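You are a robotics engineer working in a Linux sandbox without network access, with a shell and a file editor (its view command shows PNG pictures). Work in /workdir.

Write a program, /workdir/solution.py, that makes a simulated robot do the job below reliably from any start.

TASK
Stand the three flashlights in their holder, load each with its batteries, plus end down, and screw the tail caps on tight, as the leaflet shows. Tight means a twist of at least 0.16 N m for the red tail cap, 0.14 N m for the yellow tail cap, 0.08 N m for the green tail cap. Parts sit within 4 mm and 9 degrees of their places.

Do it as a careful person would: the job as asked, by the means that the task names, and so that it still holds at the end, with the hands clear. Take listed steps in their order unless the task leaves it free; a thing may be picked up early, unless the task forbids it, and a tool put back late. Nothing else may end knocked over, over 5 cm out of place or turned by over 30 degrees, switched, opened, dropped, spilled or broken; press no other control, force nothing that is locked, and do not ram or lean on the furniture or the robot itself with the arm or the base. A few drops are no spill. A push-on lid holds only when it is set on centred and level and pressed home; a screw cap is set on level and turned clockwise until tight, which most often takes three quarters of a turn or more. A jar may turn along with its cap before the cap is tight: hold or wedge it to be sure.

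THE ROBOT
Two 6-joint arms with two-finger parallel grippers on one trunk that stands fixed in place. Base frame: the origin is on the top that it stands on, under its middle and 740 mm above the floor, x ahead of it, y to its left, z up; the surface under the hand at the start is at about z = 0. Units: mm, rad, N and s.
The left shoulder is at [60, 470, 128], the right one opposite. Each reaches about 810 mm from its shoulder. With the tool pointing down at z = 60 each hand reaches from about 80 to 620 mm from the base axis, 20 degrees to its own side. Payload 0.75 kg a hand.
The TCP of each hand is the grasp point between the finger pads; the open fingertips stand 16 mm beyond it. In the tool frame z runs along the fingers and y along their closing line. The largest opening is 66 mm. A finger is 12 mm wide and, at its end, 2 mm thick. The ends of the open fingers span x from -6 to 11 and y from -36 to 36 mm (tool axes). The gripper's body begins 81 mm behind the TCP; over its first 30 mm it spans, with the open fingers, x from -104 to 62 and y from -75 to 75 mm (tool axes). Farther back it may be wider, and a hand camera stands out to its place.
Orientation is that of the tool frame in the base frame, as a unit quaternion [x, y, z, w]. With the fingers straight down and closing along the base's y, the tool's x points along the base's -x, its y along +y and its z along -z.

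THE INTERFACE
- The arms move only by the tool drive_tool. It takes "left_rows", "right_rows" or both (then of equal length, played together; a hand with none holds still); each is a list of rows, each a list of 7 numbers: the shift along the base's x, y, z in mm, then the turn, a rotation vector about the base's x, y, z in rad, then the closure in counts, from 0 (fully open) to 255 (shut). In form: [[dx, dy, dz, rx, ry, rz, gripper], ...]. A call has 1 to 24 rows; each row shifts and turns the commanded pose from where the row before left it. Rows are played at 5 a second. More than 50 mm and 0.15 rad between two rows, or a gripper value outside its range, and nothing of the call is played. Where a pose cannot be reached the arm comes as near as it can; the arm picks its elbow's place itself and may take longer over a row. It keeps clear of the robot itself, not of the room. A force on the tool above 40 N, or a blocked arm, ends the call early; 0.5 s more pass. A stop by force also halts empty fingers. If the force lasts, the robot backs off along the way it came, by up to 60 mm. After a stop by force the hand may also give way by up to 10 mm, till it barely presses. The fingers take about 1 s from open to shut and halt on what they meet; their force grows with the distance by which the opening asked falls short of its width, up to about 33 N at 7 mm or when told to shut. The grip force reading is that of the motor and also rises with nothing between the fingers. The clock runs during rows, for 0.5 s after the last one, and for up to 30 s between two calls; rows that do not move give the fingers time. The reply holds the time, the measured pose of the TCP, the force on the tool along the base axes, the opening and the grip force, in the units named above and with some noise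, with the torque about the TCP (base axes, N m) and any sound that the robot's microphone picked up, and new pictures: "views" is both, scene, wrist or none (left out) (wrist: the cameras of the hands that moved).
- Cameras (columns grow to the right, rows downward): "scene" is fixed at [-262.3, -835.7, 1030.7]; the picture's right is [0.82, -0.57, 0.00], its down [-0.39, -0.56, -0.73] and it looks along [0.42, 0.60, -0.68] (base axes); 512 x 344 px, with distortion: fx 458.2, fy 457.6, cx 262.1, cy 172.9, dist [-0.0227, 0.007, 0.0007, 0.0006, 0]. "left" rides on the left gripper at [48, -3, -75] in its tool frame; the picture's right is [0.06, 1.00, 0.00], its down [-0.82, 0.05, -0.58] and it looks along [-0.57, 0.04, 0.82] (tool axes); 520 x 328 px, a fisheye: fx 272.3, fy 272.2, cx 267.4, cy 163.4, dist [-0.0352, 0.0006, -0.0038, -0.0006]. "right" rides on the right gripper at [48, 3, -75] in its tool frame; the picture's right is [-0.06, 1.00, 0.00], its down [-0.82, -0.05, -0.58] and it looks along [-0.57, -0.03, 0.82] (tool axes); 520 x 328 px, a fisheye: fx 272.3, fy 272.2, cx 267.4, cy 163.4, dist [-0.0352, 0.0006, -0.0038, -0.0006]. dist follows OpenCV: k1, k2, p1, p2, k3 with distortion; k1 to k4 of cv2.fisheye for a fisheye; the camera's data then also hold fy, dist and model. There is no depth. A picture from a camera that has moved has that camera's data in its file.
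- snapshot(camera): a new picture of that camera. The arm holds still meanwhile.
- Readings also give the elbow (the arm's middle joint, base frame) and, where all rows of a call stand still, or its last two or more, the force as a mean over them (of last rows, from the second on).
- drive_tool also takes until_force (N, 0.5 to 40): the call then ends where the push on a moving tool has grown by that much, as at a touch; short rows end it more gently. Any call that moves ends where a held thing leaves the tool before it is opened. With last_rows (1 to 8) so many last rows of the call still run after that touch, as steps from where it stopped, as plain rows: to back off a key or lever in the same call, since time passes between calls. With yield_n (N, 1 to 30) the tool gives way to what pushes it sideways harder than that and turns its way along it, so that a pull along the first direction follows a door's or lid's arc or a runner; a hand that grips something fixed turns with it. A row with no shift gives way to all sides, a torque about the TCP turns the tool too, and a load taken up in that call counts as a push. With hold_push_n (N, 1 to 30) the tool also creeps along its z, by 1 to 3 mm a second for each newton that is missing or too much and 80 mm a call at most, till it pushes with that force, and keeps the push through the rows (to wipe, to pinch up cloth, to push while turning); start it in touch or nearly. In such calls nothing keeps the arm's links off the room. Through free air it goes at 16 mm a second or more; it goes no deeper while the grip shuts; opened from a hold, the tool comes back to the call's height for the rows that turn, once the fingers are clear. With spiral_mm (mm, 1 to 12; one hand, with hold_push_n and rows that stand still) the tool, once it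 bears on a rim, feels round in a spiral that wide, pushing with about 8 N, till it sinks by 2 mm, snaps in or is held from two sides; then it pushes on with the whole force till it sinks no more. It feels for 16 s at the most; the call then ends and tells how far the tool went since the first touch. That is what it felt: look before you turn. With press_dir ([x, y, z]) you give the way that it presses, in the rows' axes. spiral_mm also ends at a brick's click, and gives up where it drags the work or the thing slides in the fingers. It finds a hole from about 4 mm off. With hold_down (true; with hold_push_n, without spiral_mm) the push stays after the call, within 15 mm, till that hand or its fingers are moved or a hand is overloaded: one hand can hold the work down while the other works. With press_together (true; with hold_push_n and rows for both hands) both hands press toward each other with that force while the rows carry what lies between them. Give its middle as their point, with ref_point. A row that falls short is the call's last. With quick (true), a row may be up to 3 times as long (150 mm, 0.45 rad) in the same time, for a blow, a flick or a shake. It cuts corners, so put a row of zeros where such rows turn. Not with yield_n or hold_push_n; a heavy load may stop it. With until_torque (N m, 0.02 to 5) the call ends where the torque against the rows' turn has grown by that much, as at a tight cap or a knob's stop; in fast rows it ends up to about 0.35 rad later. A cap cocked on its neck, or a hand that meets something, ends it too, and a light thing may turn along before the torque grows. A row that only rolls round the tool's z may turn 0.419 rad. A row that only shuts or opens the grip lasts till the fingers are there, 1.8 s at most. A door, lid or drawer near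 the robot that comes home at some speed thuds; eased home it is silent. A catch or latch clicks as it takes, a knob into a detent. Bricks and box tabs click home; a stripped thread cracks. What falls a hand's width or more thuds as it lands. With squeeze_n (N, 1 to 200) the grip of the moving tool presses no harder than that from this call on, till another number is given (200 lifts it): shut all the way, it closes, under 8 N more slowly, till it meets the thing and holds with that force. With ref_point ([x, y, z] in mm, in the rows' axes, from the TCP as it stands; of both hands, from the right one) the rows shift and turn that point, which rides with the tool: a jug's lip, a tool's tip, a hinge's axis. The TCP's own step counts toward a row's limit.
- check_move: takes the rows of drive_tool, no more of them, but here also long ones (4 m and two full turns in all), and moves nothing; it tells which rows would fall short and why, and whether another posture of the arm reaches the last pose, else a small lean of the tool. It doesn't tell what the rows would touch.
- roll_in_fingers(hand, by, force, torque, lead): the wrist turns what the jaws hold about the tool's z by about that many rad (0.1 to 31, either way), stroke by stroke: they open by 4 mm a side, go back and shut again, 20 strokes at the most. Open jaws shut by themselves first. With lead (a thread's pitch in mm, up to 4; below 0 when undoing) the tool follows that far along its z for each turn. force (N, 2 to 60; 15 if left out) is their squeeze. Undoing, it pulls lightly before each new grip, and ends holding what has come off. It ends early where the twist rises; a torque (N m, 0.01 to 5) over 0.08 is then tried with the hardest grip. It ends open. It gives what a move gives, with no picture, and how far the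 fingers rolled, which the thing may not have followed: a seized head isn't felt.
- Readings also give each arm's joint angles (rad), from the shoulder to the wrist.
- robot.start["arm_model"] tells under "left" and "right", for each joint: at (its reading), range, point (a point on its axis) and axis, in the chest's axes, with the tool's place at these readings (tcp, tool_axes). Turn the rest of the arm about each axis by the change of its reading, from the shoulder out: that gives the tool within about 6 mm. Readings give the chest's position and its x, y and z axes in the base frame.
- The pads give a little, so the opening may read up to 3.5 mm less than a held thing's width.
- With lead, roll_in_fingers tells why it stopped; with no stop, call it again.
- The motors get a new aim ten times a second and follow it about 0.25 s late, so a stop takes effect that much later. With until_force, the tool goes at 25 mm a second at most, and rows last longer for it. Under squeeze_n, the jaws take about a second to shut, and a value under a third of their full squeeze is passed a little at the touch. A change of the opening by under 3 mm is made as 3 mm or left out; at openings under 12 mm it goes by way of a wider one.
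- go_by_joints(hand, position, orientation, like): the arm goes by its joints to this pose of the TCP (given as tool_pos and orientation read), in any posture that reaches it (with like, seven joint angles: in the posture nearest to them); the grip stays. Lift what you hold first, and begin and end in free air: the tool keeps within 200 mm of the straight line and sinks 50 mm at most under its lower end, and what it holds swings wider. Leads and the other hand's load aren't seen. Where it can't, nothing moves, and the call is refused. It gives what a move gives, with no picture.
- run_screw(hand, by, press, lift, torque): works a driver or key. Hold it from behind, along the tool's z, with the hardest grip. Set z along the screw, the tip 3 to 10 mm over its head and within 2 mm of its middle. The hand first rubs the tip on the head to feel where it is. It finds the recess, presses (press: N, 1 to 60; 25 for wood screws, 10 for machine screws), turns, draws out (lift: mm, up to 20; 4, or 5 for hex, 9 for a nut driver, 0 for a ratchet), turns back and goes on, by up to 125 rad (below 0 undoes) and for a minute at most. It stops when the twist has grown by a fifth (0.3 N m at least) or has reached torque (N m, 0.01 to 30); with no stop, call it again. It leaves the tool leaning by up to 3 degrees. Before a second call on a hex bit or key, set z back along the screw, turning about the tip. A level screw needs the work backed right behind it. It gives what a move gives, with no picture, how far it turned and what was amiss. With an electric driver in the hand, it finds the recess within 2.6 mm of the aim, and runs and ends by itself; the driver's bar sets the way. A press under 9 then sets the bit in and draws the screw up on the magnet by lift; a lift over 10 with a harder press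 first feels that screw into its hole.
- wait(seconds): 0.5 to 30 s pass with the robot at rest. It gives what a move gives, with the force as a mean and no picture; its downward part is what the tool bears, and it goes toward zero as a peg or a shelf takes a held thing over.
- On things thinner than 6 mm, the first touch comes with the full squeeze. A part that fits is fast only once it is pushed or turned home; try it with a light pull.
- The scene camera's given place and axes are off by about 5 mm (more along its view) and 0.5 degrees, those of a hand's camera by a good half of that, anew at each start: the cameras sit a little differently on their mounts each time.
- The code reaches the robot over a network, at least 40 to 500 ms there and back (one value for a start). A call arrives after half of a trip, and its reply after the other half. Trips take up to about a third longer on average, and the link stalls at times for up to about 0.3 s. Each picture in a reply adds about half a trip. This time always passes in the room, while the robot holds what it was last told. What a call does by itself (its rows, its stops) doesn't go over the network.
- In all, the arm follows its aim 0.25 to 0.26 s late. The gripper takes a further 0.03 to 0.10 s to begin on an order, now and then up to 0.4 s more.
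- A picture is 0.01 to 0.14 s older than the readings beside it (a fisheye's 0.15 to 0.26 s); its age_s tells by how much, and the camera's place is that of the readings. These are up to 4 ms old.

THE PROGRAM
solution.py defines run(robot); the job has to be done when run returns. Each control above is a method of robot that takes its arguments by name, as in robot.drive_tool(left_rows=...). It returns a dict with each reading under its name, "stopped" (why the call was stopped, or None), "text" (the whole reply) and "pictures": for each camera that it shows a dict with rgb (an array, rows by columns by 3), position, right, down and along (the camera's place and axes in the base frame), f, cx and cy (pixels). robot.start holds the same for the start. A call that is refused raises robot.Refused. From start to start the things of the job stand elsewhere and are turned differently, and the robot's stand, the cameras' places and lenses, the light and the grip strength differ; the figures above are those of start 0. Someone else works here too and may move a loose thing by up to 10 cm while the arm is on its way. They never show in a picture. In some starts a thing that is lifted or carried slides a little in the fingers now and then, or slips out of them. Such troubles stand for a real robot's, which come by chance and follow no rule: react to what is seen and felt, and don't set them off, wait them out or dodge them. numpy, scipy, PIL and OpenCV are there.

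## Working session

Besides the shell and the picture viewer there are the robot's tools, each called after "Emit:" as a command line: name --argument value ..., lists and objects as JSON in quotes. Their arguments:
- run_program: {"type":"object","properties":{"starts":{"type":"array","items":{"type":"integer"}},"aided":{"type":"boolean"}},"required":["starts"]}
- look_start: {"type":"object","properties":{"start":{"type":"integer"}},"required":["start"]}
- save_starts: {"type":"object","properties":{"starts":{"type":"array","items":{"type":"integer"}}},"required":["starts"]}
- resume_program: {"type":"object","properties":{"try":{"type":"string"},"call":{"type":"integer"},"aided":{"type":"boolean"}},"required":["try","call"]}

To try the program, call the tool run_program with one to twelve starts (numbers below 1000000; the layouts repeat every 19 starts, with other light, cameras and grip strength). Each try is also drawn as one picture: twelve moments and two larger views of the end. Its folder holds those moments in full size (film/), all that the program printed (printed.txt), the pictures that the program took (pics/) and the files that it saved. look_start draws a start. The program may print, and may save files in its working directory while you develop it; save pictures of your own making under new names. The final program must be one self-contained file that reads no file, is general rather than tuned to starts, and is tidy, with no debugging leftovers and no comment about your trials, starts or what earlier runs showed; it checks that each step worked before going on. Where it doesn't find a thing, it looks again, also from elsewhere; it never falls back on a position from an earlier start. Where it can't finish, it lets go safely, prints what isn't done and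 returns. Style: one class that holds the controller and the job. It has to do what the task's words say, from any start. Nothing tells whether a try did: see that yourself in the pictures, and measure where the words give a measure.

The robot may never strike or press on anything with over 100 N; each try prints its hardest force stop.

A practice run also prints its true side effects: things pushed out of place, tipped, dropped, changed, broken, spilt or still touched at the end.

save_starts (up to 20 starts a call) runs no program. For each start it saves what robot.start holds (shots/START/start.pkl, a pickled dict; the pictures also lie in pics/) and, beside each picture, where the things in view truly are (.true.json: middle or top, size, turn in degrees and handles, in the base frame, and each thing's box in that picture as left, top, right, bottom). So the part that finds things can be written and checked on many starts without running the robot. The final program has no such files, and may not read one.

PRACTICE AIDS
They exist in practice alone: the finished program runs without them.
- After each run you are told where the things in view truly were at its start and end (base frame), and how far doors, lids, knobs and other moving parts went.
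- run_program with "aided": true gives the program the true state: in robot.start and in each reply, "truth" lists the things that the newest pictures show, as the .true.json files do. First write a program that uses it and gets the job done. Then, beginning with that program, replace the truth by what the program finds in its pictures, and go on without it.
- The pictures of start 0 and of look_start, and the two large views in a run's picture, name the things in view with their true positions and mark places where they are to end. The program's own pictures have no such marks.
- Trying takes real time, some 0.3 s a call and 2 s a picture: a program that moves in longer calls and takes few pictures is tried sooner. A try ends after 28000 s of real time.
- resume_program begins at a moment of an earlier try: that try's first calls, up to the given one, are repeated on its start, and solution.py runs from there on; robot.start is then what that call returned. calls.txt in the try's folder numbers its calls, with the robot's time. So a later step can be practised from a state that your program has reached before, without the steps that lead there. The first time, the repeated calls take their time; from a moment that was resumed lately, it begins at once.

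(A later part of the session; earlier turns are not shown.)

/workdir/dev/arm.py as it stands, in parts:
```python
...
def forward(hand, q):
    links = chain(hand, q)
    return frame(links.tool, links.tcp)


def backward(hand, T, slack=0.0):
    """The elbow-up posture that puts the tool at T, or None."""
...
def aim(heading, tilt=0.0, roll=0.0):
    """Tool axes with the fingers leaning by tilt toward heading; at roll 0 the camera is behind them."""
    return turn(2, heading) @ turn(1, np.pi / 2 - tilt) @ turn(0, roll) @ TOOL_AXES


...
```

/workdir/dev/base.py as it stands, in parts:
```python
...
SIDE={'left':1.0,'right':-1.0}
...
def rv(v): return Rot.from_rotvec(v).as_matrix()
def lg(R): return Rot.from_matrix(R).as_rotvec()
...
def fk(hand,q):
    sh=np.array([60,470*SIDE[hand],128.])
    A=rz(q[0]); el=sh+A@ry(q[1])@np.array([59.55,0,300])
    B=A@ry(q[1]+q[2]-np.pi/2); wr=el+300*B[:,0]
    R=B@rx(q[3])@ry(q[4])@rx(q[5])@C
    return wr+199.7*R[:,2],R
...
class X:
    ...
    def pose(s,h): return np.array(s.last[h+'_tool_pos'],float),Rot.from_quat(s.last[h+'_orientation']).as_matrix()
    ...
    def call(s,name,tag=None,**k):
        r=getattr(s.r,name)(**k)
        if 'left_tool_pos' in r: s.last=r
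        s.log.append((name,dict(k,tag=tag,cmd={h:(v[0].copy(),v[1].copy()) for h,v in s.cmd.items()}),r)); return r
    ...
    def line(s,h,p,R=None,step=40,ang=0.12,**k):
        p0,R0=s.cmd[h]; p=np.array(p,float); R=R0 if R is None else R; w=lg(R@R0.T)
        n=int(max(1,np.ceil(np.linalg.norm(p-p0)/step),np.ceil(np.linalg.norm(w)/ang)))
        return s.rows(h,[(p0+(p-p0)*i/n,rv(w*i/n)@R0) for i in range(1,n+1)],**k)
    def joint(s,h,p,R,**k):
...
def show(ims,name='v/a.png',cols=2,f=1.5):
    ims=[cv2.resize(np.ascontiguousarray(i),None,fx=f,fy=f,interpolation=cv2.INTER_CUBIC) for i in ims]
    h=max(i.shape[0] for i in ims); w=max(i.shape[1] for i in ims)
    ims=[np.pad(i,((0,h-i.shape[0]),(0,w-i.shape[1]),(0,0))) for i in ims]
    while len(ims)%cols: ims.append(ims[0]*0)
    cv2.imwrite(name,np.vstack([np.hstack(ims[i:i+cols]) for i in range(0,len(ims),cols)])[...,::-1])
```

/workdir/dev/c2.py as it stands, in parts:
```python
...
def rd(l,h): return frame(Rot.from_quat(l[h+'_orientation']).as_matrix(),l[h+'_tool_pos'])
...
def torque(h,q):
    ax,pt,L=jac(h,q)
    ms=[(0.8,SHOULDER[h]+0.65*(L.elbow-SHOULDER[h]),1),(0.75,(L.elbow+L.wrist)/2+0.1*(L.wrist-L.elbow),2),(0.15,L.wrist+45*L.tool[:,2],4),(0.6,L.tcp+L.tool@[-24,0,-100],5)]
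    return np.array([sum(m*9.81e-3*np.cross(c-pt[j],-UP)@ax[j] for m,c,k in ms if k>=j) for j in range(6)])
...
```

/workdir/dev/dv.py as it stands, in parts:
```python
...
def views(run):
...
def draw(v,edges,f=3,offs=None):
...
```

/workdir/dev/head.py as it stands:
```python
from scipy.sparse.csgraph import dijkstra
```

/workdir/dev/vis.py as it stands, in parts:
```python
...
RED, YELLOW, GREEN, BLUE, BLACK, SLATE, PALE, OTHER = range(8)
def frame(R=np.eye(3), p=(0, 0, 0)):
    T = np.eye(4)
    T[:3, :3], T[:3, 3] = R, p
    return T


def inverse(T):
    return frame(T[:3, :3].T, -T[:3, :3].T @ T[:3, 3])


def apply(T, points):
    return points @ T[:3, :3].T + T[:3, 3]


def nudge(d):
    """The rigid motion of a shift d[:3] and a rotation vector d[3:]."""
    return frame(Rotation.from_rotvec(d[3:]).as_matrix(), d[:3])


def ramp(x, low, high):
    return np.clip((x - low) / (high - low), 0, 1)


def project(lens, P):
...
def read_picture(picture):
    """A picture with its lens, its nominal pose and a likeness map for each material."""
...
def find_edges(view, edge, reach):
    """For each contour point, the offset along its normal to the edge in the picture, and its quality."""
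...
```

View /workdir/v/a.png

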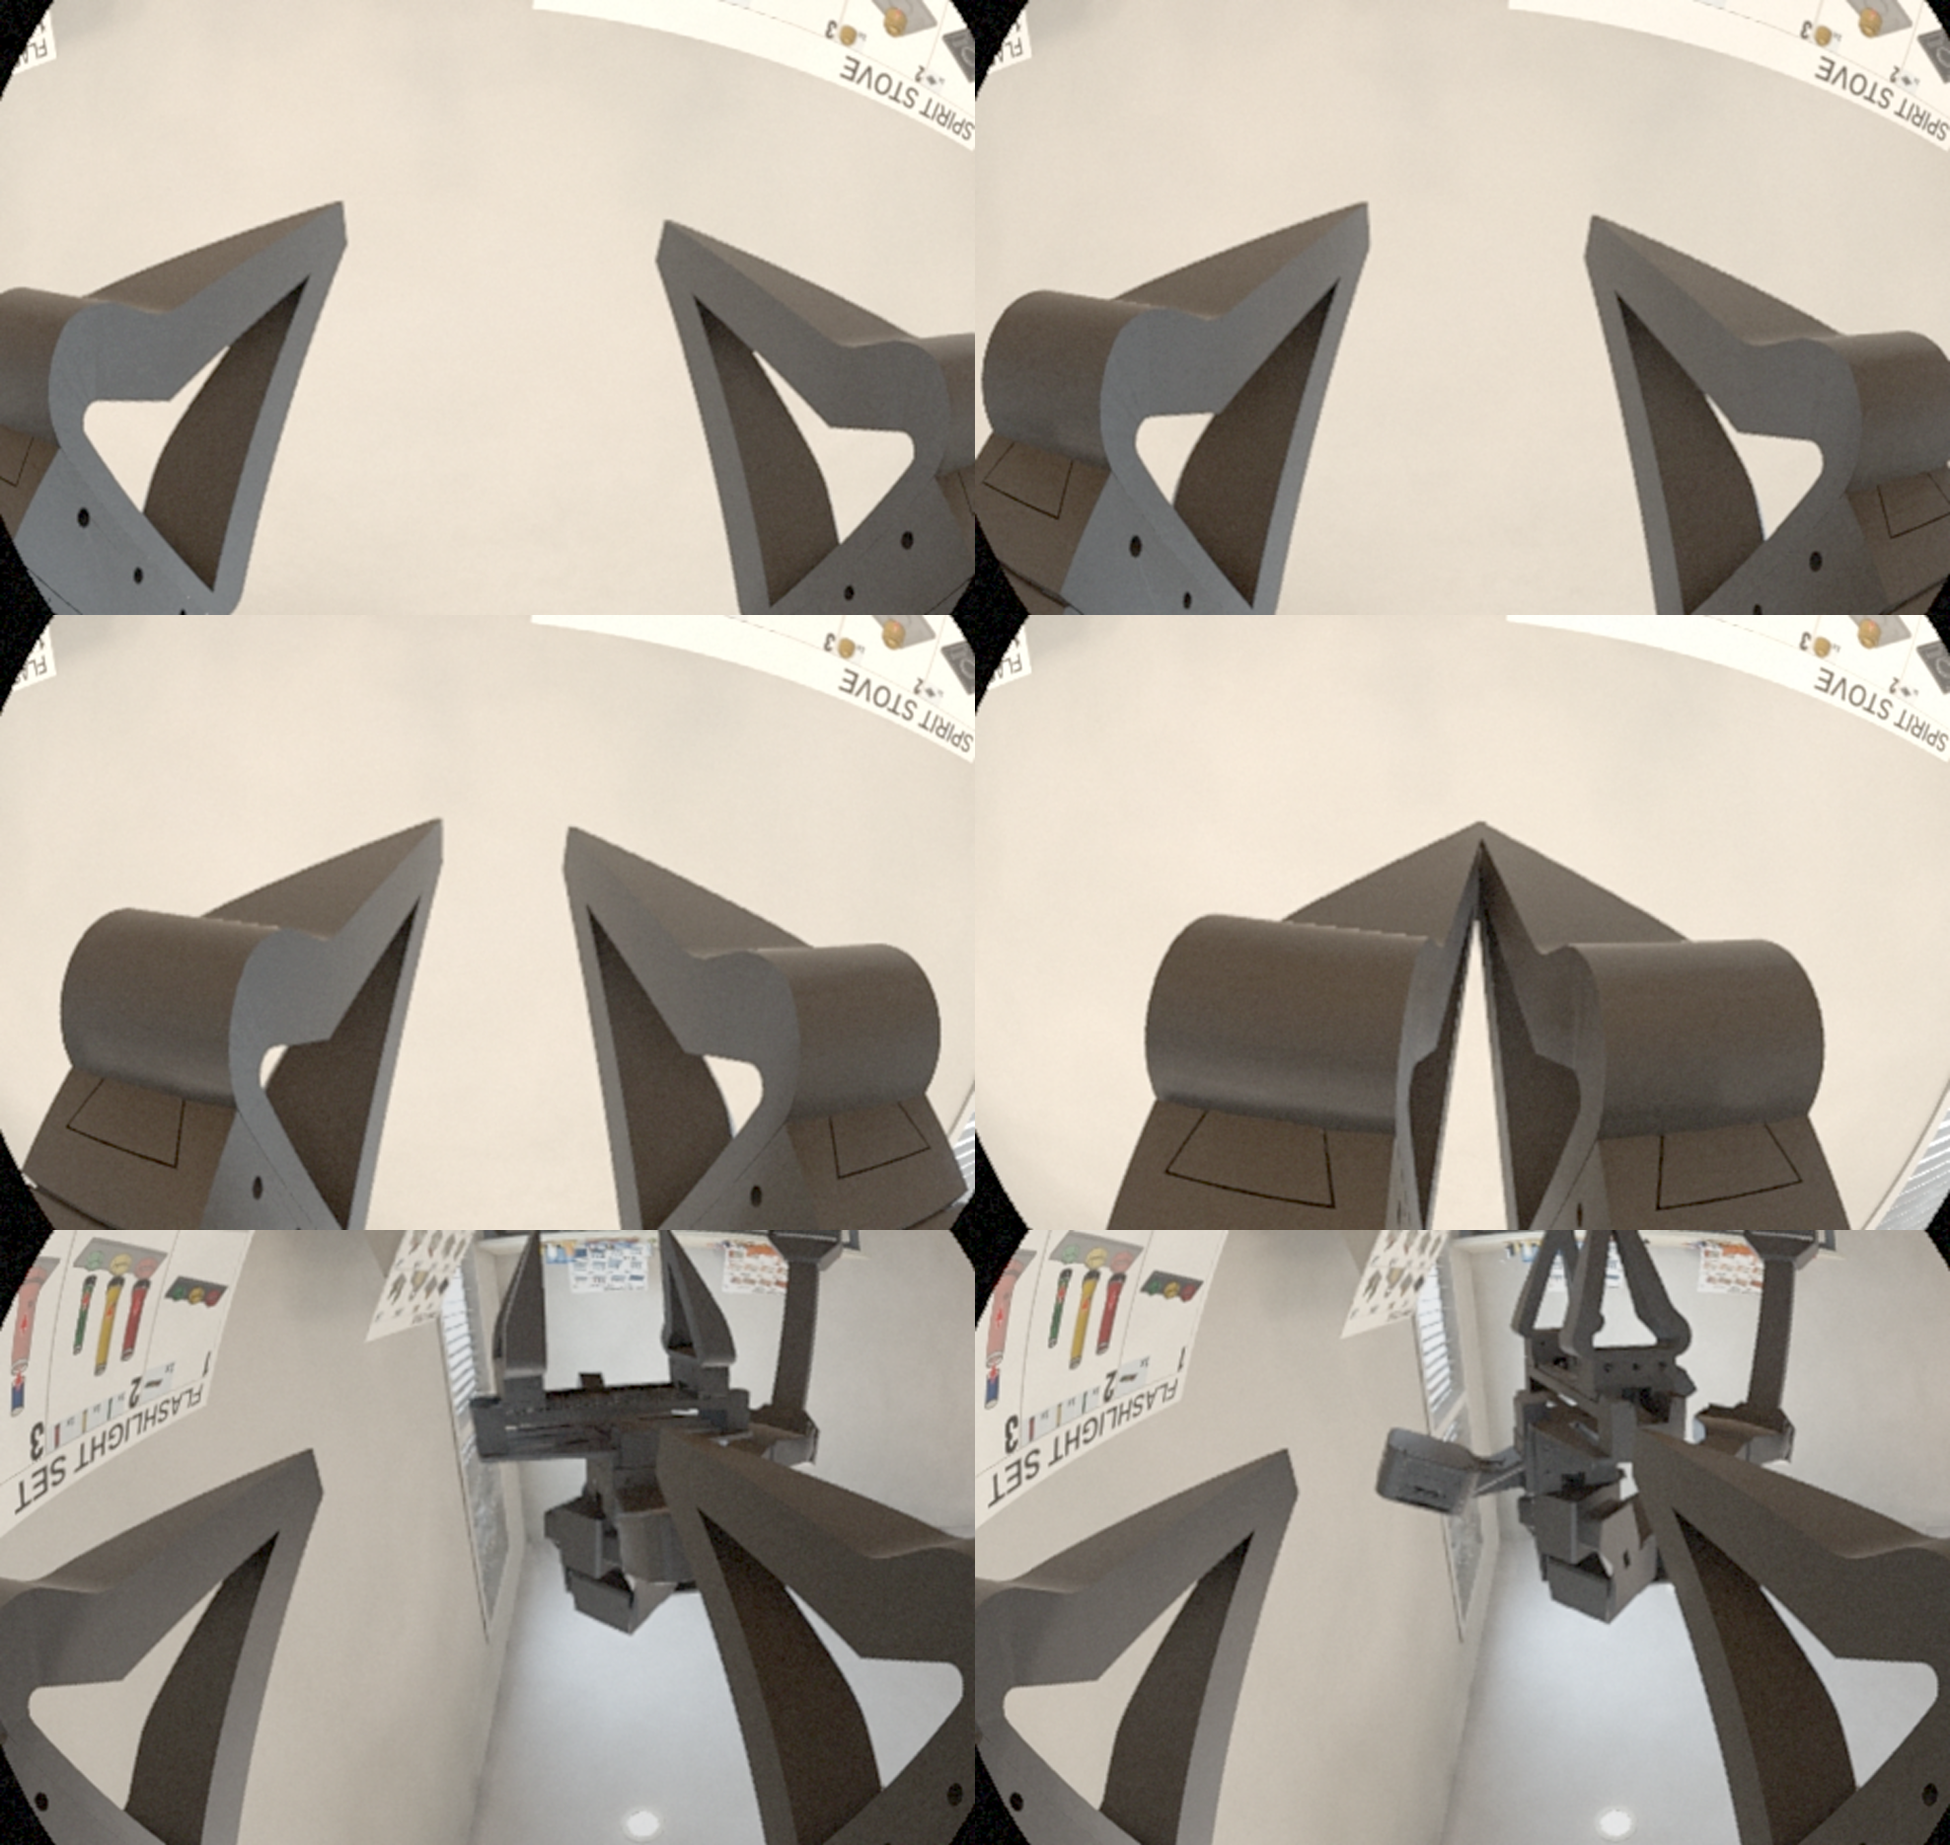

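```bash
cd /workdir && cat > dev/f4.py <<'E'
import sys; sys.path.insert(0,'/workdir/dev')
from dv import *
from c2 import rd
G=[]
for s in (8,5,10):
    V=[v for v in views(f'007_start{s}') if v.tag=='finger']
    for h in('left','right'):
        W=[v for v in V if v.hand==h and v.last[h+'_opening']>10]
        for v in W: v.o=v.last[h+'_opening']; v.CT=inverse(rd(v.last,h))@v.pose
        G.append(W)
for s in range(20):
    st=pickle.load(open(f'/workdir/shots/{s}/start.pkl','rb'))
    for h in('left','right'):
        v=read_picture(st['pictures'][h]); v.raw=st['pictures'][h]['rgb']; v.o=st[h+'_opening']; v.CT=inverse(rd(st,h))@v.pose; G.append([v])
for W in G:
    for v in W:
        yy,xx=np.mgrid[:328,:520]; v.clear=((np.hypot(xx-267,yy-163)<255)&(yy>3)&(yy<324)).astype(np.float32)
        v.like[BLACK]=ramp(v.rgb.max(2),120,80)
def pts(p,o):
    A,B,C,D=p.reshape(4,3); out=[];tan=[]
    for side in(-1,1):
        for a,b,n,lo,hi in((A,B,24,.03,.97),(B,C,6,.2,.8),(C,D,16,.04,.75)):
            t=np.linspace(lo,hi,n)[:,None]; P=a+t*(b-a); P[:,1]+=o/2; out.append(P*[1,side,1]); tan.append(np.tile((b-a)*[1,side,1]*side,(n,1)))
    return np.vstack(out),np.vstack(tan)
p=np.array([-22,3,-60, -5,0,15, 7,0.5,16, 27,20,-40.]); p0=p.copy(); d=np.zeros((len(G),6))
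for reach in (16,12,8,5,3,2,2):
    Js=[];rs=[];qs=[]
    for g,W in enumerate(G):
        for v in W:
            uvf=lambda p,dd:project(v.lens,apply(inverse(v.CT@nudge(dd)),pts(p,v.o)[0]))
            P,t=pts(p,v.o); uv=uvf(p,d[g]); e=project(v.lens,apply(inverse(v.CT@nudge(d[g])),P+.01*t))-uv; n=e[:,::-1]*[1,-1]/np.linalg.norm(e,axis=1,keepdims=True)
            v.e=Bag(uv=uv,normal=n,inner=np.full(len(uv),BLACK),outer=np.full(len(uv),OTHER)); off,q=find_edges(v,v.e,reach); v.oq=off,q
            J=np.zeros((len(uv),12+6*len(G)))
            for k in range(12): J[:,k]=((uvf(p+.01*np.eye(12)[k],d[g])-uv)*n).sum(1)/.01
            for k in range(6): J[:,12+6*g+k]=((uvf(p,d[g]+1e-4*np.eye(6)[k])-uv)*n).sum(1)/1e-4
            Js.append(J);rs.append(-off);qs.append(q)
    J,r,q=map(np.concatenate,(Js,rs,qs)); x0=np.concatenate([p-p0,d.ravel()]); pr=1/np.array([20,20,.01]+[10]*8+[.01]+([2]*3+[.005]*3)*len(G))**2; dx=x0*0
    for it in range(8):
        w=q*(q>.1)/(1+((r+J@dx)/(reach/3))**2)**2/.5**2; A=J.T@(w[:,None]*J)+np.diag(pr); dx=-np.linalg.solve(A,J.T@(w*r)+pr*x0)
    p+=dx[:12]; d+=dx[12:].reshape(-1,6); print(reach,(q>.2).mean().round(2),np.median(np.abs((r+J@dx)[q>.2])).round(3),p)
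print(np.sqrt(np.diag(np.linalg.inv(A)))[:18]*([1]*15+[1e3]*3)); print(d[:6]*[1,1,1,1e3,1e3,1e3]); print(d[6:].std(0)*[1,1,1,1e3,1e3,1e3])
show([draw(v,[v.e],1.8,[v.oq]) for v in (G[0][0],G[0][4],G[3][5],G[9][0])],f=1)
E
python dev/f4.py
```

```text
16 0.91 0.291 [-27.61   7.11 -60.    -1.77   0.32  14.37   8.97   0.02  16.87  20.04  34.26 -40.  ]
12 0.93 0.181 [-28.77   7.76 -60.    -0.87  -0.07  16.07   9.19   0.19  16.4   19.73  25.65 -40.  ]
8 0.93 0.166 [-28.83   7.78 -60.    -0.95  -0.05  15.63   9.07   0.28  16.57  19.45  27.82 -40.  ]
5 0.92 0.16 [-28.85   7.77 -60.    -0.97  -0.05  15.65   9.07   0.26  16.51  19.46  27.76 -40.  ]
3 0.92 0.15 [-28.83   7.76 -60.    -0.99  -0.03  15.71   9.07   0.26  16.49  19.56  27.4  -40.  ]
2 0.92 0.139 [-28.78   7.73 -60.    -1.01  -0.01  15.78   9.08   0.26  16.47  19.67  27.04 -40.  ]
2 0.92 0.137 [-28.76   7.72 -60.    -1.02  -0.01  15.78   9.08   0.26  16.47  19.67  27.04 -40.  ]
[0.32 0.05 0.01 0.31 0.02 0.31 0.31 0.04 0.32 0.31 0.27 0.01 0.1  0.31 0.31 1.3  0.99 0.43]
[[ 0.34 -2.33 -1.71 -0.36 -3.24  0.87]
 [ 3.5   0.24 -1.6  -1.14 -2.45 -0.43]
 [-2.76 -2.17 -3.84  1.87  6.27 -1.62]
 [-2.39  0.79  1.84  0.05  8.97  1.07]
 [-1.71  0.78  2.46 -4.38  1.39  1.39]
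 [ 0.29 -1.45  2.29  1.92 -3.04 -0.14]]
[2.1  2.07 3.09 2.16 4.   4.12]
```

View /workdir/v/a.png

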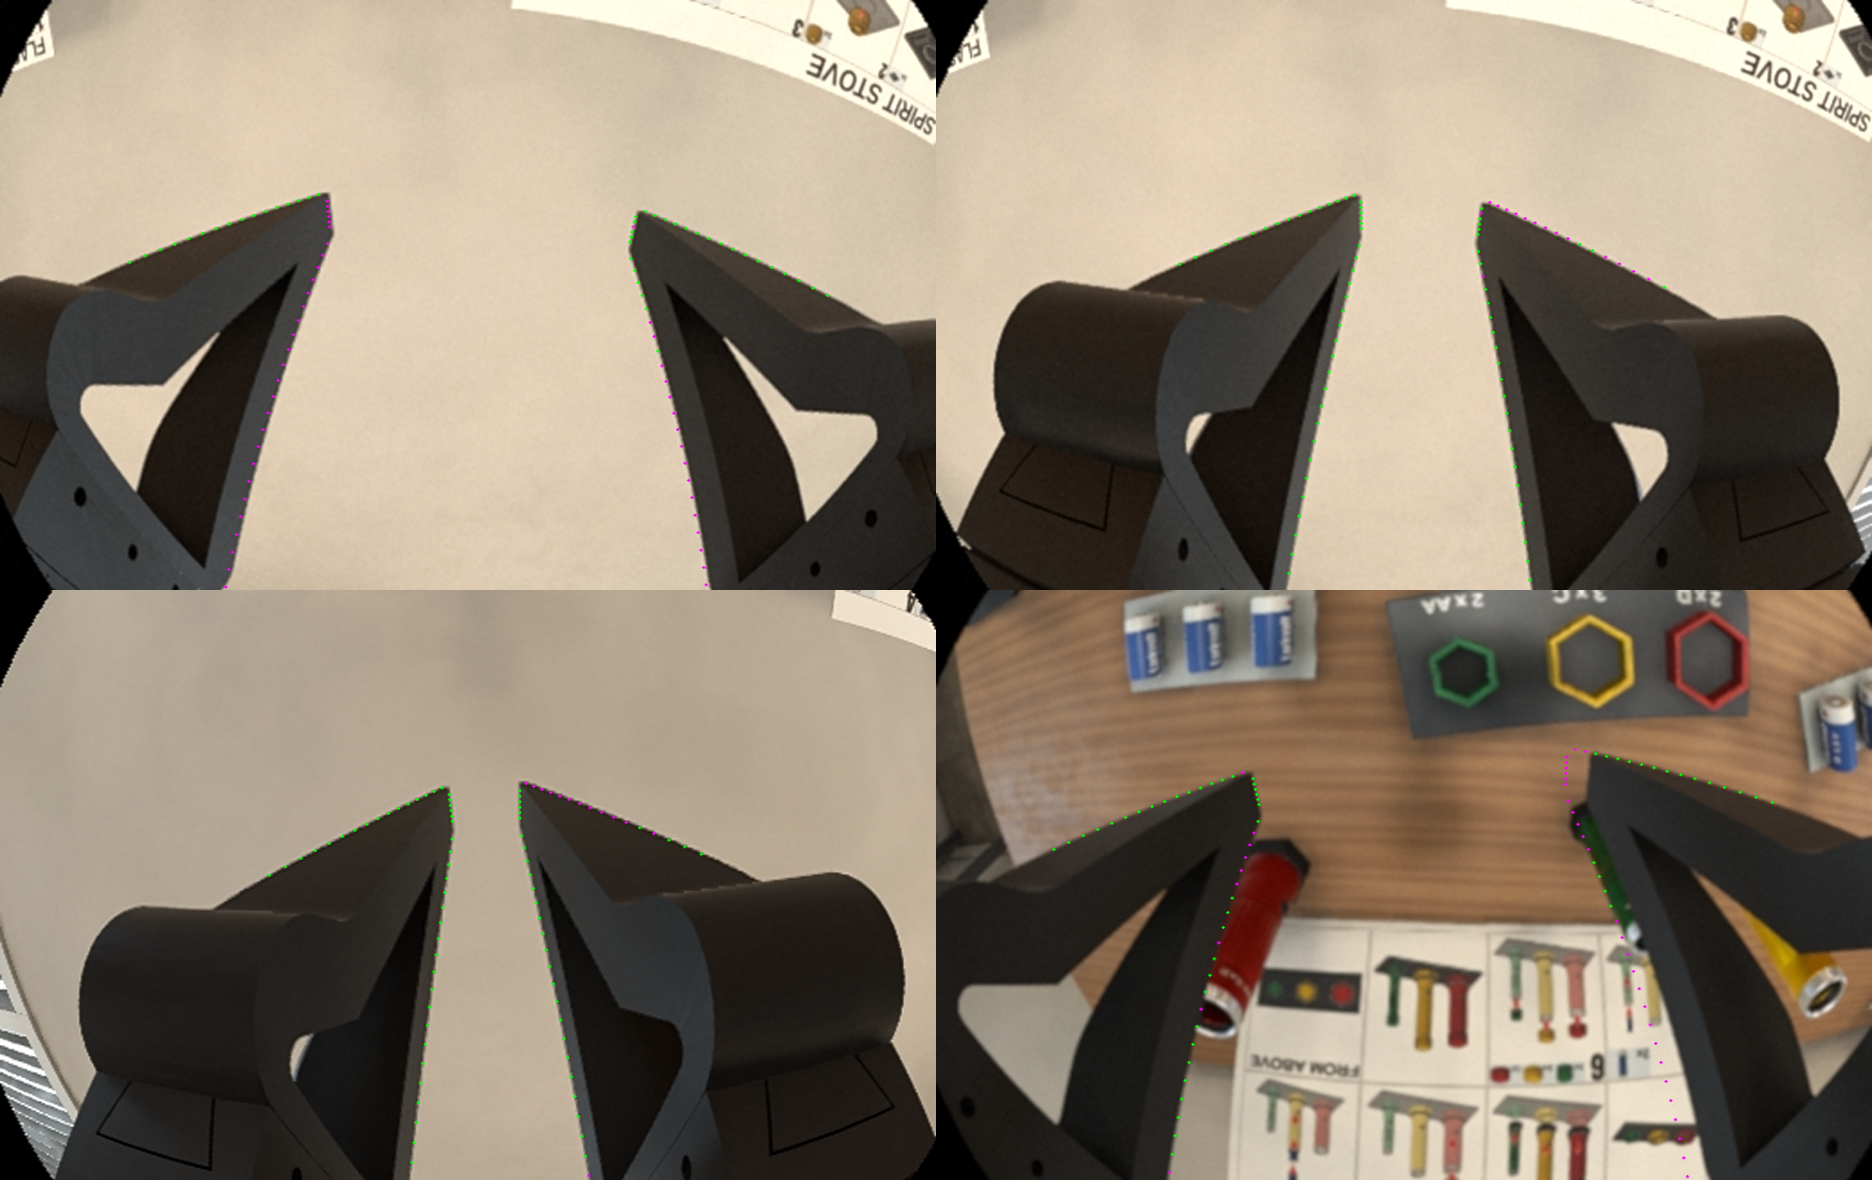

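```bash
cd /workdir && python dev/c2.py | grep offs; cat > dev/j1.py <<'E'
import sys; sys.path.insert(0,'/workdir/dev')
from c2 import *
for run in ('007_start8','007_start5','007_start10','008_start5'):
    L=pickle.load(open(f'/workdir/runs/{run}/log.pkl','rb'))
    for h in ('left','right'):
        R=[]
        for n,k,r in L:
            if n!='drive_tool' or h+'_rows' not in k: continue
            rows=np.array(k[h+'_rows'])
            if len(rows)<5 or np.abs(rows[-2:,:6]).max()>0: continue
            p,Rm=k['cmd'][h]; qc=backward(h,frame(Rm,p),0.3); q=backward(h,rd(r,h),0.3)
            mv=[x for x in rows if np.abs(x[:6]).max()>1e-9]
            if len(mv)<2 or qc is None or q is None: continue
            qb=backward(h,frame(rv(-mv[-1][3:6])@Rm,p-mv[-1][:3]),0.3)
            if qb is None: continue
            R.append((qc-q,qc-qb,torque(h,q),q))
        if len(R)<10: continue
        d,st,tq,q=map(np.array,zip(*R)); out=[]
        for j in range(6):
            m=(np.abs(st[:,j])>0.008)&(np.abs(d[:,j])<0.1); s=np.sign(st[m,j]); A=np.column_stack([np.ones(m.sum()),tq[m,j],s]+([s*np.abs(tq[m,j])] if j in(1,2) else []))
            x=np.linalg.lstsq(A,d[m,j]*1e3,rcond=None)[0]; out.append(f'{x.round(1)} r{np.std(A@x-d[m,j]*1e3):.1f}')
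        print(run,h,len(R),'|'.join(out))
print(tq.min(0),tq.max(0))
E
python dev/j1.py
```

```text
8 left offs rms [0.4 0.3 0.4 3.9 4.4 2.7] off [ 28.  -4.   6. -44.  30.   9.] cam [ 0.1 -0.8 -2.9] [-0.  0.  0.] sag [ 0. -0.  0.  0. -0.  0.] 
8 right offs rms [0.4 0.5 0.8 6.8 5.2 2.1] off [ -4.  -8.   9.  40. -32.  19.] cam [ 2.1 -1.6 -3.8] [-8.  2.  1.] sag [-0. -0.  0.  0.  0. -0.] 
5 left offs rms [0.2 0.4 0.5 3.5 4.1 1.4] off [  9.   3.   2. -11.  16. -43.] cam [-1.4 -1.6 -3. ] [-4. -2. -2.] sag [-0.  0. -0. -0. -0.  0.] 
5 right offs rms [0.2 0.3 0.3 3.1 5.7 1.3] off [-15.  -2.   1.  22.  10. -30.] cam [-1.  -0.2 -0.5] [-4.  3.  1.] sag [-0.  0.  0. -0.  0.  0.] 
10 left offs rms [0.5 1.3 1.5 6.3 5.9 2.5] off [ 16.   5. -14.   8.  70. -25.] cam [-2.   0.8  3. ] [-9.  1.  0.] sag [ 0. -0.  0. -0.  0. -0.] 
10 right offs rms [0.3 0.3 0.4 6.7 3.2 1.3] off [-27.  -4.   4.  21.  35.  13.] cam [-0.2 -3.1  2.1] [-4.  2.  2.] sag [-0.  0. -0.  0.  0.  0.] 
007_start8 left 27 [0.3 0.  0.9] r3.3|[-4.2 -2.2  9.1  1.4] r6.7|[120.2 -31.7 -76.4  22.4] r14.2|[-7.5 30.2  6.9] r11.2|[-20.4  61.8  11. ] r10.2|[   5.5 -123.     0. ] r8.9
007_start8 right 26 [-0.3  0.   0.8] r6.5|[10.4 -4.8  6.5  1.9] r3.8|[31.2 -9.6  6.2  0.4] r5.1|[1.  4.6 2.8] r13.9|[-8.8 14.7  4.9] r7.7|[   1.8 -185.5    0.9] r13.6
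007_start5 left 27 [-6.6  0.   0.2] r4.4|[ 5.3 -5.7  6.   1.6] r11.2|[ -8.1  11.4  40.9 -13.8] r17.1|[ 14.3 -18.5   4.4] r20.5|[-47.5  71.9   9.4] r15.9|[2.1 6.2 2.5] r8.3
007_start5 right 28 [6.  0.  1.3] r4.5|[12.6 -5.   0.3  2.2] r13.6|[ 221.3  -58.1 -228.3   64.6] r20.2|[-7.1 12.3  7.4] r17.6|[-29.3  32.2  -0.8] r23.2|[   6.6 -532.2    1.6] r13.1
007_start10 left 27 [-2.2  0.   0. ] r5.8|[ 0.9 -3.9 15.4 -0.3] r26.9|[ 185.7  -47.4 -116.    34.6] r30.2|[ 6.4 18.5  5.3] r23.7|[-35.4  29.2   0.4] r31.4|[  6.4 115.1  -0.1] r24.1
007_start10 right 28 [-2.5  0.   2.3] r5.8|[25.7 -7.7 25.9 -2.4] r14.2|[ 355.  -100.1 -290.6   85.5] r14.4|[ 4.  12.5  5.9] r22.6|[-24.7  53.9  -1.1] r21.3|[-10.4 428.6   8.3] r16.7
008_start5 left 29 [1.7 0.  0.8] r7.9|[15.4 -5.1 24.6 -1.9] r11.4|[ -6.8   8.2  41.4 -13. ] r15.7|[ -5.9 -17.5  10.2] r23.8|[-21.8 -57.6  -2.6] r23.8|[ 8.2 67.9 -6.1] r25.1
008_start5 right 20 [ 2.9  0.  -0. ] r8.4|[-8.3  1.7 18.9 -1.8] r11.2|[-60.3  21.3  53.  -13.2] r18.7|[ -4.3 -28.    5.8] r19.9|[-23.7 -79.    3.4] r29.6|[  8.5 335.2   3.9] r26.5
[ 0.    2.44  2.74 -0.46 -0.58 -0.08] [0.   8.49 3.76 0.56 0.38 0.03]
```

```bash
cd /workdir && cat dev/e1.py dev/e2.py; head -c 6000 runs/004_start0/printed.txt; python - <<'E'
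import pickle
L=pickle.load(open('/workdir/runs/008_start5/log.pkl','rb'))
print(L[5][2]['text']); print({k:v for k,v in L[5][2].items() if k not in('text','truth')})
E
```

```text
def run(robot):
    x=X(robot)
    try:
        t=time.time()
        # leaflet
        x.line('left',[333,150,300])
        for y in (110,-10,-110):
          for z,xx in ((230,520),(130,470)):
            x.joint('left',[xx-30,y+20,z+20],tool(np.radians(-20),np.radians(25)),still=2,tag='leaf'); x.snap('left','leaf')
        x.joint('left',[380,200,300],tool(-0.6,0.2),still=2)
        # step response
        for ax in range(3):
            for sg in (1,-1):
                for i in range(8):
                    p,R=x.cmd['left']; p=p.copy(); p[ax]+=sg*1.5
                    x.line('left',p,tag='step')
                    print(ax,sg,(x.pose('left')[0]-x.cmd['left'][0]).round(1),x.pose('left')[0],np.degrees(lg(x.pose('left')[1]@R.T)).round(2),x.last['left_contact_force'],x.last['time'])
        print(x.last['text'])
        r=x.snap('scene'); print(r['text'])
        print(time.time()-t)
    finally:
        x.save()

def run(robot):
    x=X(robot); h='left'
    def err(tag):
        q=x.q(h); qc=min(ik(h,*x.cmd[h]),key=lambda a:np.abs(a-q).sum())
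        print(tag,(qc*1000).round(),((qc-q)*1000).round(),x.last['left_contact_force'],x.last['time']); return qc
    try:
        err('start')
        x.line(h,x.cmd[h][0],still=3); err('still')
        x.line('left',[333,150,290]); err('up')
        x.call('wait',seconds=1); err('w1'); x.call('wait',seconds=3); err('w3')
        for p in ([440,130,250],[440,130,150],[400,50,150],[350,250,300]):
            x.joint(h,p,tool(-0.5,0.3)); qc=err('go')
            x.call('wait',seconds=1); err('w1'); x.call('wait',seconds=3); err('w3')
            x.rows(h,[fk(h,qc+a*(-1)**(i//2)*np.array([.6,1,-1,1.3,1.2,.6])) for i,a in enumerate(np.repeat([.024,.024,.018,.012,.006,0],2))]); err('dither')
            x.call('wait',seconds=1); err('w1')
        x.joint(h,*look([305,-40,10],-0.8,0.5,270),still=2); qc=err('look'); x.snap(h,'sweep-1')
        for j in range(6):
            for a in (20,40,60,50,40,30,20,10,0,-20,-40,-60,-50,-40,-30,-20,-10,0):
                q=qc.copy(); q[j]+=a/1000
                x.rows(h,[fk(h,q)],still=1,tag='sweep'); err(f'j{j} {a}')
                if a in(60,40,20,-60,-40,-20): x.snap(h,f'sweep{j}')
    finally:
        x.save()
start [-909.  309. 1209.   -0. 1636. -907.] [-0. -2.  1. -0. -3.  1.] [0.4, -0.1, -0.2] 0.0
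still [-909.  309. 1209.   -0. 1636. -907.] [-0. -2.  3.  2. -3.  1.] [-2.8, 2.8, -1.9] 1.4
up [-865.  266. 1007.    0. 1881. -863.] [ -5. -36.  16.   2.  -9.  -3.] [-1.2, 0.8, -4.8] 2.6
w1 [-865.  266. 1007.    0. 1881. -863.] [ -5. -36.  19.   2. -13.  -3.] [-1.1, 0.0, -4.8] 4.3
w3 [-865.  266. 1007.    0. 1881. -863.] [ -6. -34.  23.   2. -14.  -3.] [1.4, -2.6, -2.2] 7.9
go [-760.  343. 1060.   77. 1449. -258.] [ -6.   8.  16.  18. -19.  -7.] [2.2, -2.5, 4.4] 9.5
w1 [-760.  343. 1060.   77. 1449. -258.] [ -6.   4.  15.  16. -15.  -8.] [-0.6, -0.8, 3.2] 11.2
w3 [-760.  343. 1060.   77. 1449. -258.] [ -6.   4.  13.  16. -14.  -8.] [-1.1, 0.5, 1.6] 14.8
Traceback (most recent call last):
  File "solution.py", line 98, in run
    x.rows(h,[fk(h,qc+a*(-1)**(i//2)*np.array([.6,1,1,1.5,1.2,1])) for i,a in enumerate(np.repeat([.04,.032,.024,.016,.008,0],2))]); err('dither')
    ~~~~~~^^^^^^^^^^^^^^^^^^^^^^^^^^^^^^^^^^^^^^^^^^^^^^^^^^^^^^^^^^^^^^^^^^^^^^^^^^^^^^^^^^^^^^^^^^^^^^^^^^^^^^^^^^^^^^^^^^^^^^^^^
  File "solution.py", line 62, in rows
    r=s.call('drive_tool',tag,**{h+'_rows':rows[i:i+24]},**kk)
  File "solution.py", line 49, in call
    r=getattr(s.r,name)(**k)
Refused: row 3 steps farther than a row can; nothing moved
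time: 13.7
left_tool_pos: [302.6, 470.6, 332.1]
left_orientation: [-0.001, 1.0, -0.007, -0.003]
left_contact_force: [3.5, 0.2, 1.8]
left_moment: [0.03, -0.1, 0.04]
left_opening: 66.0
left_finger_force: 0.2
left_joint angles: [-0.014, -0.323, 0.0, 1.553, 0.014, 1.918, -0.009]
left_elbow: [20.9, 469.0, 431.1]
right_tool_pos: [362.1, -246.5, 233.0]
right_orientation: [0.644, 0.306, 0.574, -0.402]
right_contact_force: [1.2, -1.2, 2.8]
right_moment: [0.05, -0.1, 0.13]
right_opening: 66.0
right_finger_force: 0.0
right_joint angles: [0.239, -0.25, 0.0, 2.538, 2.112, 1.018, 0.867]
right_elbow: [43.8, -474.0, 433.0]
right joints allow a turn about the tool's z of: [2.094, -3.84]
chest position: [-0.2, 0.2, 127.9]
chest axes: [[1.0, 0.0, 0.0], [0.0, 1.0, 0.0], [0.0, 0.0, 1.0]]
{'stopped': None, 'time': 13.7, 'left_tool_pos': [302.6, 470.6, 332.1], 'left_orientation': [-0.001, 1.0, -0.007, -0.003], 'left_contact_force': [3.5, 0.2, 1.8], 'left_moment': [0.03, -0.1, 0.04], 'left_opening': 66.0, 'left_finger_force': 0.2, 'left_joint angles': [-0.014, -0.323, 0.0, 1.553, 0.014, 1.918, -0.009], 'left_elbow': [20.9, 469.0, 431.1], 'right_tool_pos': [362.1, -246.5, 233.0], 'right_orientation': [0.644, 0.306, 0.574, -0.402], 'right_contact_force': [1.2, -1.2, 2.8], 'right_moment': [0.05, -0.1, 0.13], 'right_opening': 66.0, 'right_finger_force': 0.0, 'right_joint angles': [0.239, -0.25, 0.0, 2.538, 2.112, 1.018, 0.867], 'right_elbow': [43.8, -474.0, 433.0], "right joints allow a turn about the tool's z of": [2.094, -3.84], 'chest position': [-0.2, 0.2, 127.9], 'chest axes': [[1.0, 0.0, 0.0], [0.0, 1.0, 0.0], [0.0, 0.0, 1.0]], 'pictures': {}}
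```

```bash
cd /workdir && cat > dev/e6.py <<'E'

def run(robot):
    x=X(robot); out=[]
    def both(Q,still=0):
        k={}
        for h in SIDE:
            rows=[]; p0,R0=x.cmd[h]
            for q in Q[h]:
                p,R=fk(h,q); rows.append([*map(float,p-p0),*map(float,lg(R@R0.T)),0]); p0,R0=p,R
            x.cmd[h]=(p0,R0); k[h+'_rows']=rows+[[0]*7]*still
        x.call('drive_tool',**k)
    def rec(tag,Q):
        out.append((tag,x.last['time'],{h:(Q[h][-1].copy(),backward(h,frame(x.pose(h)[1],x.pose(h)[0]),0.3),x.q(h),x.last[h+'_contact_force']) for h in SIDE}))
    try:
        for h in SIDE: x.line(h,x.cmd[h][0]+[0,0,60])
        for p,tilt,roll in (([400,200,300],0.1,0.3),([400,200,330],1.05,0.0)):
            q0={}
            for h in SIDE:
                az=-0.4*SIDE[h] if tilt<1 else -1.2*SIDE[h]
                P=np.array(p)*[1,SIDE[h],1]; R=aim(az,tilt,roll); x.joint(h,P,R,still=3); q0[h]=backward(h,frame(R,P))
            a=0
            for step,n in ((2,28),(-2,50),(5,20),(-5,20),(12,8),(-12,8)):
                for i in range(n):
                    a+=step; Q={h:[q0[h]+a*1e-3*np.array([.6,1,-1,1,1,1])] for h in SIDE}; both(Q); rec(step,Q)
    finally:
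        pickle.dump(out,open('log.pkl','wb'))
E
cat dev/base.py dev/vis.py dev/head.py dev/arm.py dev/e6.py > solution.py
```

```text
(no output)
```

Emit:
run_program --starts '[10]' --aided true

```text
start 10: the program ran to its end; ended at 221 s after 274 calls; force stops 0; side effects: none; picture: runs/009_start10/film.png
truly, at the start (base frame, mm): flashlight holder middle [222.0, -60.0, 14.0], turned -2.0 degrees; red flashlight middle [459.0, -444.0, 84.0], turned 122.0 degrees; d cell middle [266.0, 142.0, 22.0], turned -78.0 degrees; d cell middle [278.0, 84.0, 22.0], turned -78.0 degrees; yellow flashlight middle [151.0, 97.0, 98.0], turned -178.0 degrees; c cell middle [245.0, -266.0, 18.0], turned -110.0 degrees; c cell middle [227.0, -315.0, 18.0], turned -110.0 degrees; c cell middle [210.0, -363.0, 18.0], turned -110.0 degrees; green flashlight middle [448.0, 213.0, 73.0], turned -22.0 degrees; penlight cell middle [248.0, 229.0, 12.0], turned -78.0 degrees; penlight cell middle [256.0, 190.0, 12.0], turned -78.0 degrees; red tail cap middle [380.0, 218.0, 12.0], turned -11.0 degrees; yellow tail cap middle [259.0, -160.0, 12.0], turned 83.0 degrees; green tail cap middle [329.0, -276.0, 12.0], turned 26.0 degrees; battery rest middle [264.0, 151.0, 4.0], turned -78.0 degrees; battery rest middle [228.0, -314.0, 4.0], turned -110.0 degrees
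truly, at the end (base frame, mm): flashlight holder middle [222.0, -60.0, 14.0], turned -2.0 degrees; red flashlight middle [459.0, -444.0, 84.0], turned 122.0 degrees; d cell middle [266.0, 142.0, 22.0], turned -78.0 degrees; d cell middle [278.0, 84.0, 22.0], turned -78.0 degrees; yellow flashlight middle [151.0, 97.0, 98.0], turned -178.0 degrees; c cell middle [245.0, -266.0, 18.0], turned -110.0 degrees; c cell middle [227.0, -315.0, 18.0], turned -110.0 degrees; c cell middle [210.0, -363.0, 18.0], turned -110.0 degrees; green flashlight middle [448.0, 213.0, 73.0], turned -22.0 degrees; penlight cell middle [248.0, 229.0, 12.0], turned -78.0 degrees; penlight cell middle [256.0, 190.0, 12.0], turned -78.0 degrees; red tail cap middle [380.0, 218.0, 12.0], turned -11.0 degrees; yellow tail cap middle [259.0, -160.0, 12.0], turned 83.0 degrees; green tail cap middle [329.0, -276.0, 12.0], turned 26.0 degrees; flashlight leaflet middle [543.0, -91.0, 133.0], turned -86.0 degrees; battery rest middle [264.0, 151.0, 4.0], turned -78.0 degrees
```

```bash
cd /workdir && cat > dev/plot.py <<'E'
import numpy as np, cv2
def plot(series,w=940,h=240,title=''):
    im=np.full((h,w,3),255,np.uint8); a=np.concatenate(series); lo,hi=a.min(),a.max()+1e-9
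    for k in range(int(np.ceil(lo/10))*10,int(hi)+1,10):
        y=int(h-10-(k-lo)/(hi-lo)*(h-20)); cv2.line(im,(0,y),(w,y),(230,230,230) if k else (150,150,150),1)
        if k%20==0: cv2.putText(im,str(k),(0,y),0,0.35,(0,0,0),1)
    for s,c in zip(series,((0,0,255),(255,0,0),(0,160,0),(0,0,0))):
        P=np.column_stack([np.arange(len(s))*(w-30)/len(s)+25,h-10-(s-lo)/(hi-lo)*(h-20)]).astype(np.int32)
        cv2.polylines(im,[P],False,c,1,cv2.LINE_AA)
        for p in P: cv2.circle(im,tuple(p),1,c,-1)
    cv2.putText(im,title,(40,15),0,0.5,(0,0,0),1); return im
E
cat > /tmp/a.py <<'E'
import sys; sys.path.insert(0,'/workdir/dev')
from dv import *
from plot import plot
O=pickle.load(open('runs/009_start10/log.pkl','rb')); n=len(O)//2; ims=[]
for j in range(6):
  for h,part in (('left',O[:n]),('right',O[n:])):
    c=np.array([o[2][h][0][j] for o in part])*1e3; q=np.array([o[2][h][1][j] for o in part])*1e3
    ims.append(plot([c-c[0],q-c[0],c-q],title=f'{h} j{j}'))
show(ims,f=1)
E
python /tmp/a.py
```

```text
(no output)
```

View /workdir/v/a.png

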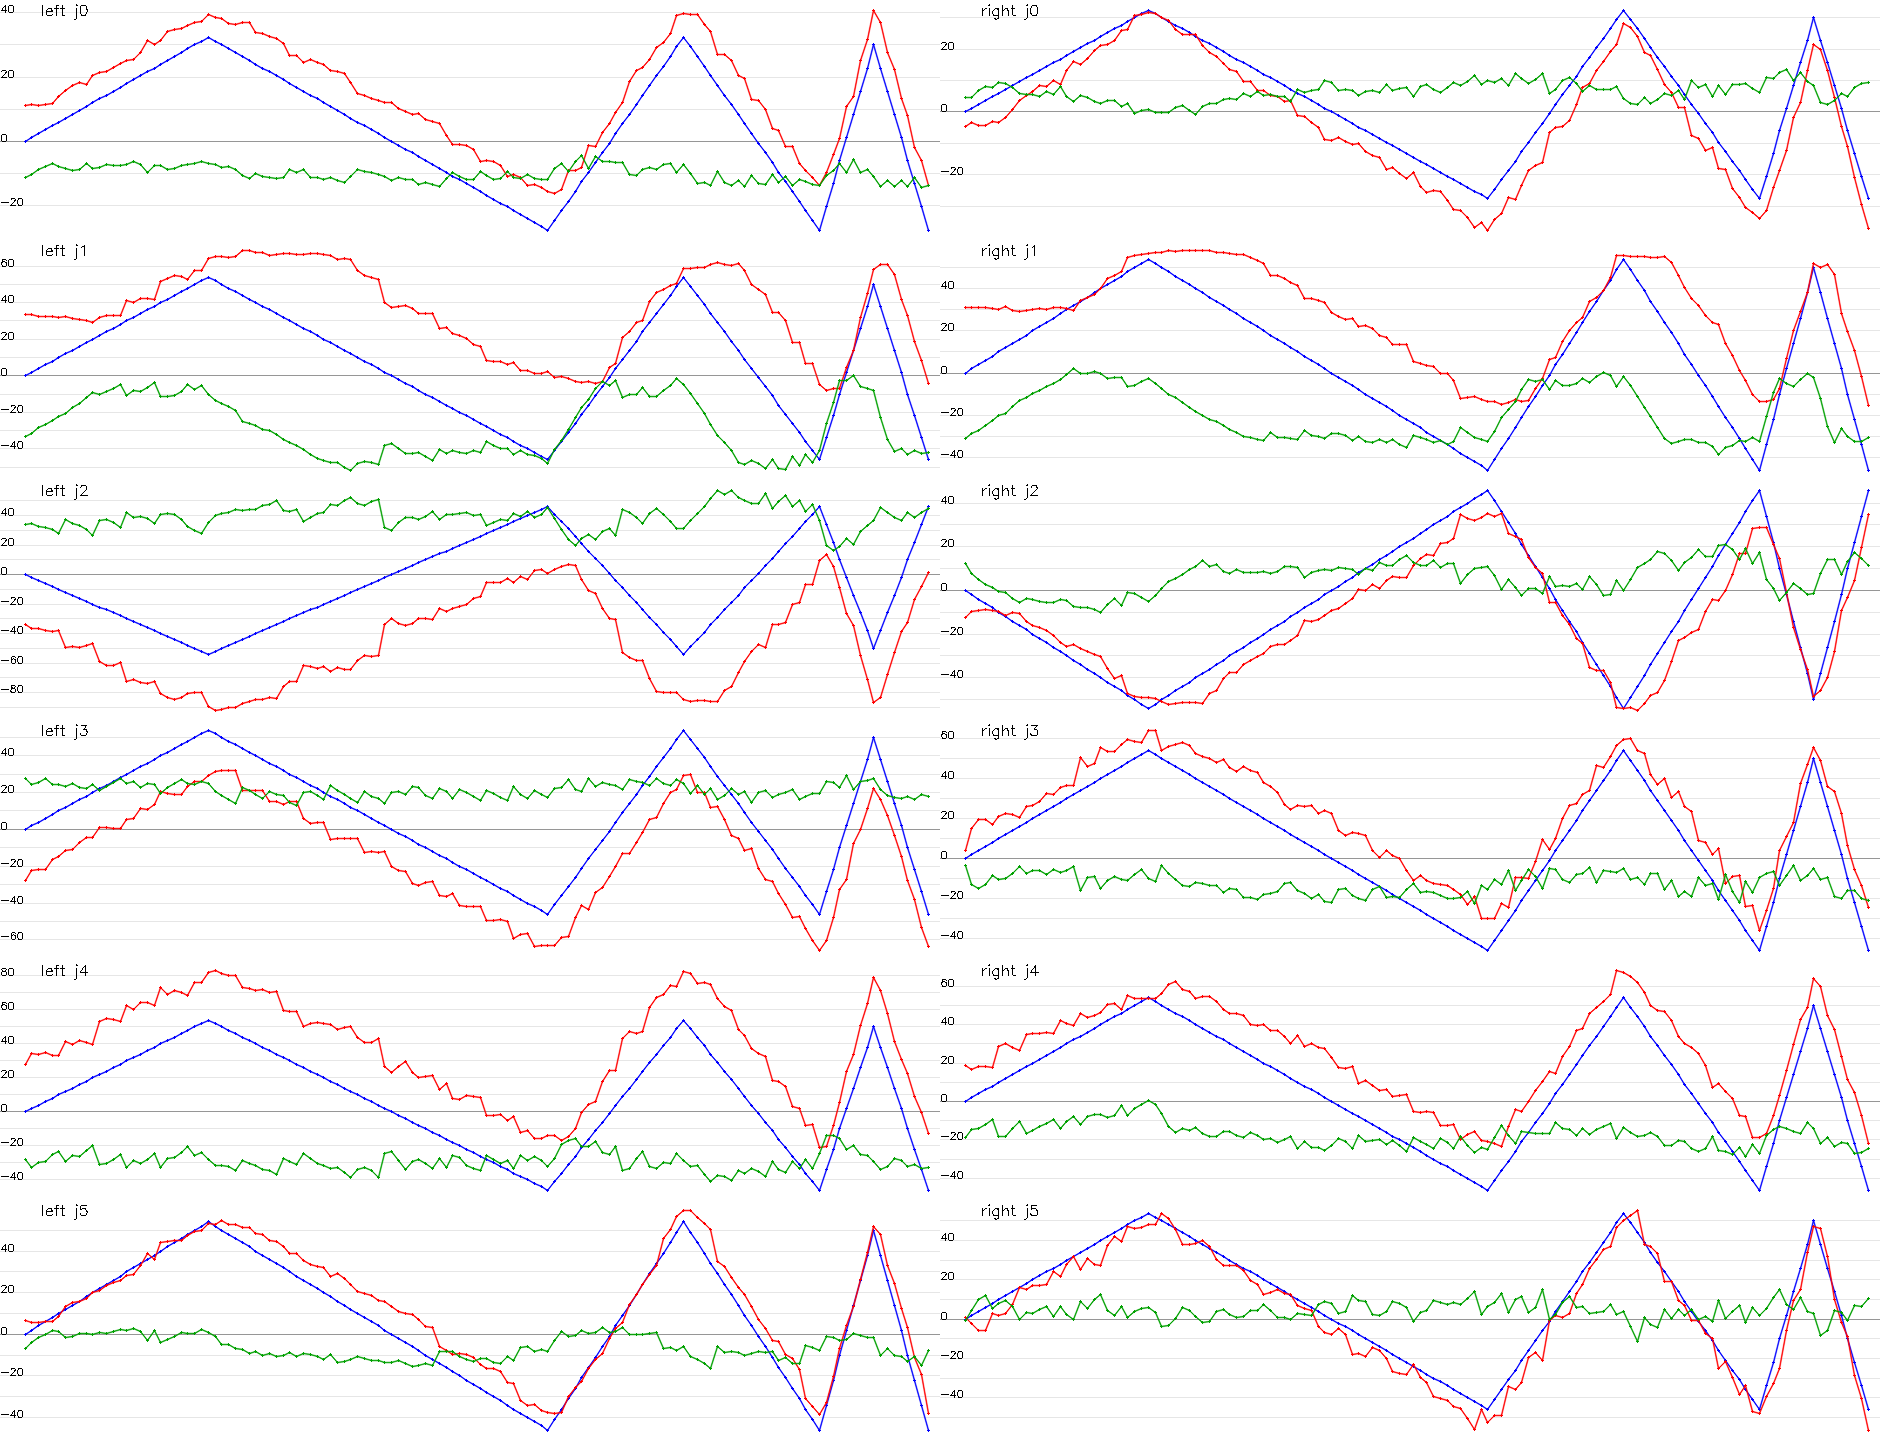

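```bash
cd /workdir && cat > /tmp/a.py <<'E'
import sys; sys.path.insert(0,'/workdir/dev')
from c2 import *
from plot import plot
O=pickle.load(open('runs/009_start10/log.pkl','rb')); n=len(O)//2; ims=[]
for j in range(6):
  for h,part in (('left',O[:n]),('right',O[n:])):
    c=np.array([o[2][h][0][j] for o in part])*1e3; q=np.array([o[2][h][1][j] for o in part])*1e3; r=np.array([o[2][h][2][j] for o in part])*1e3
    ims.append(plot([c-q,c-r],title=f'{h} j{j}',h=170))
for h,part in (('left',O[:n]),('right',O[n:])):
    e=np.array([forward(h,o[2][h][1])[:3,3]-forward(h,o[2][h][0])[:3,3] for o in part]); ims.append(plot(list(e.T),title='xyz err',h=400))
for h,part in (('left',O[:n]),('right',O[n:])):
    e=np.array([o[2][h][3] for o in part]); ims.append(plot(list(e.T),title='force',h=300))
ims=[np.hstack(ims[i:i+2]) for i in range(0,len(ims),2)]
cv2.imwrite('v/a.png',np.vstack(ims))
E
python /tmp/a.py
```

```text
(no output)
```

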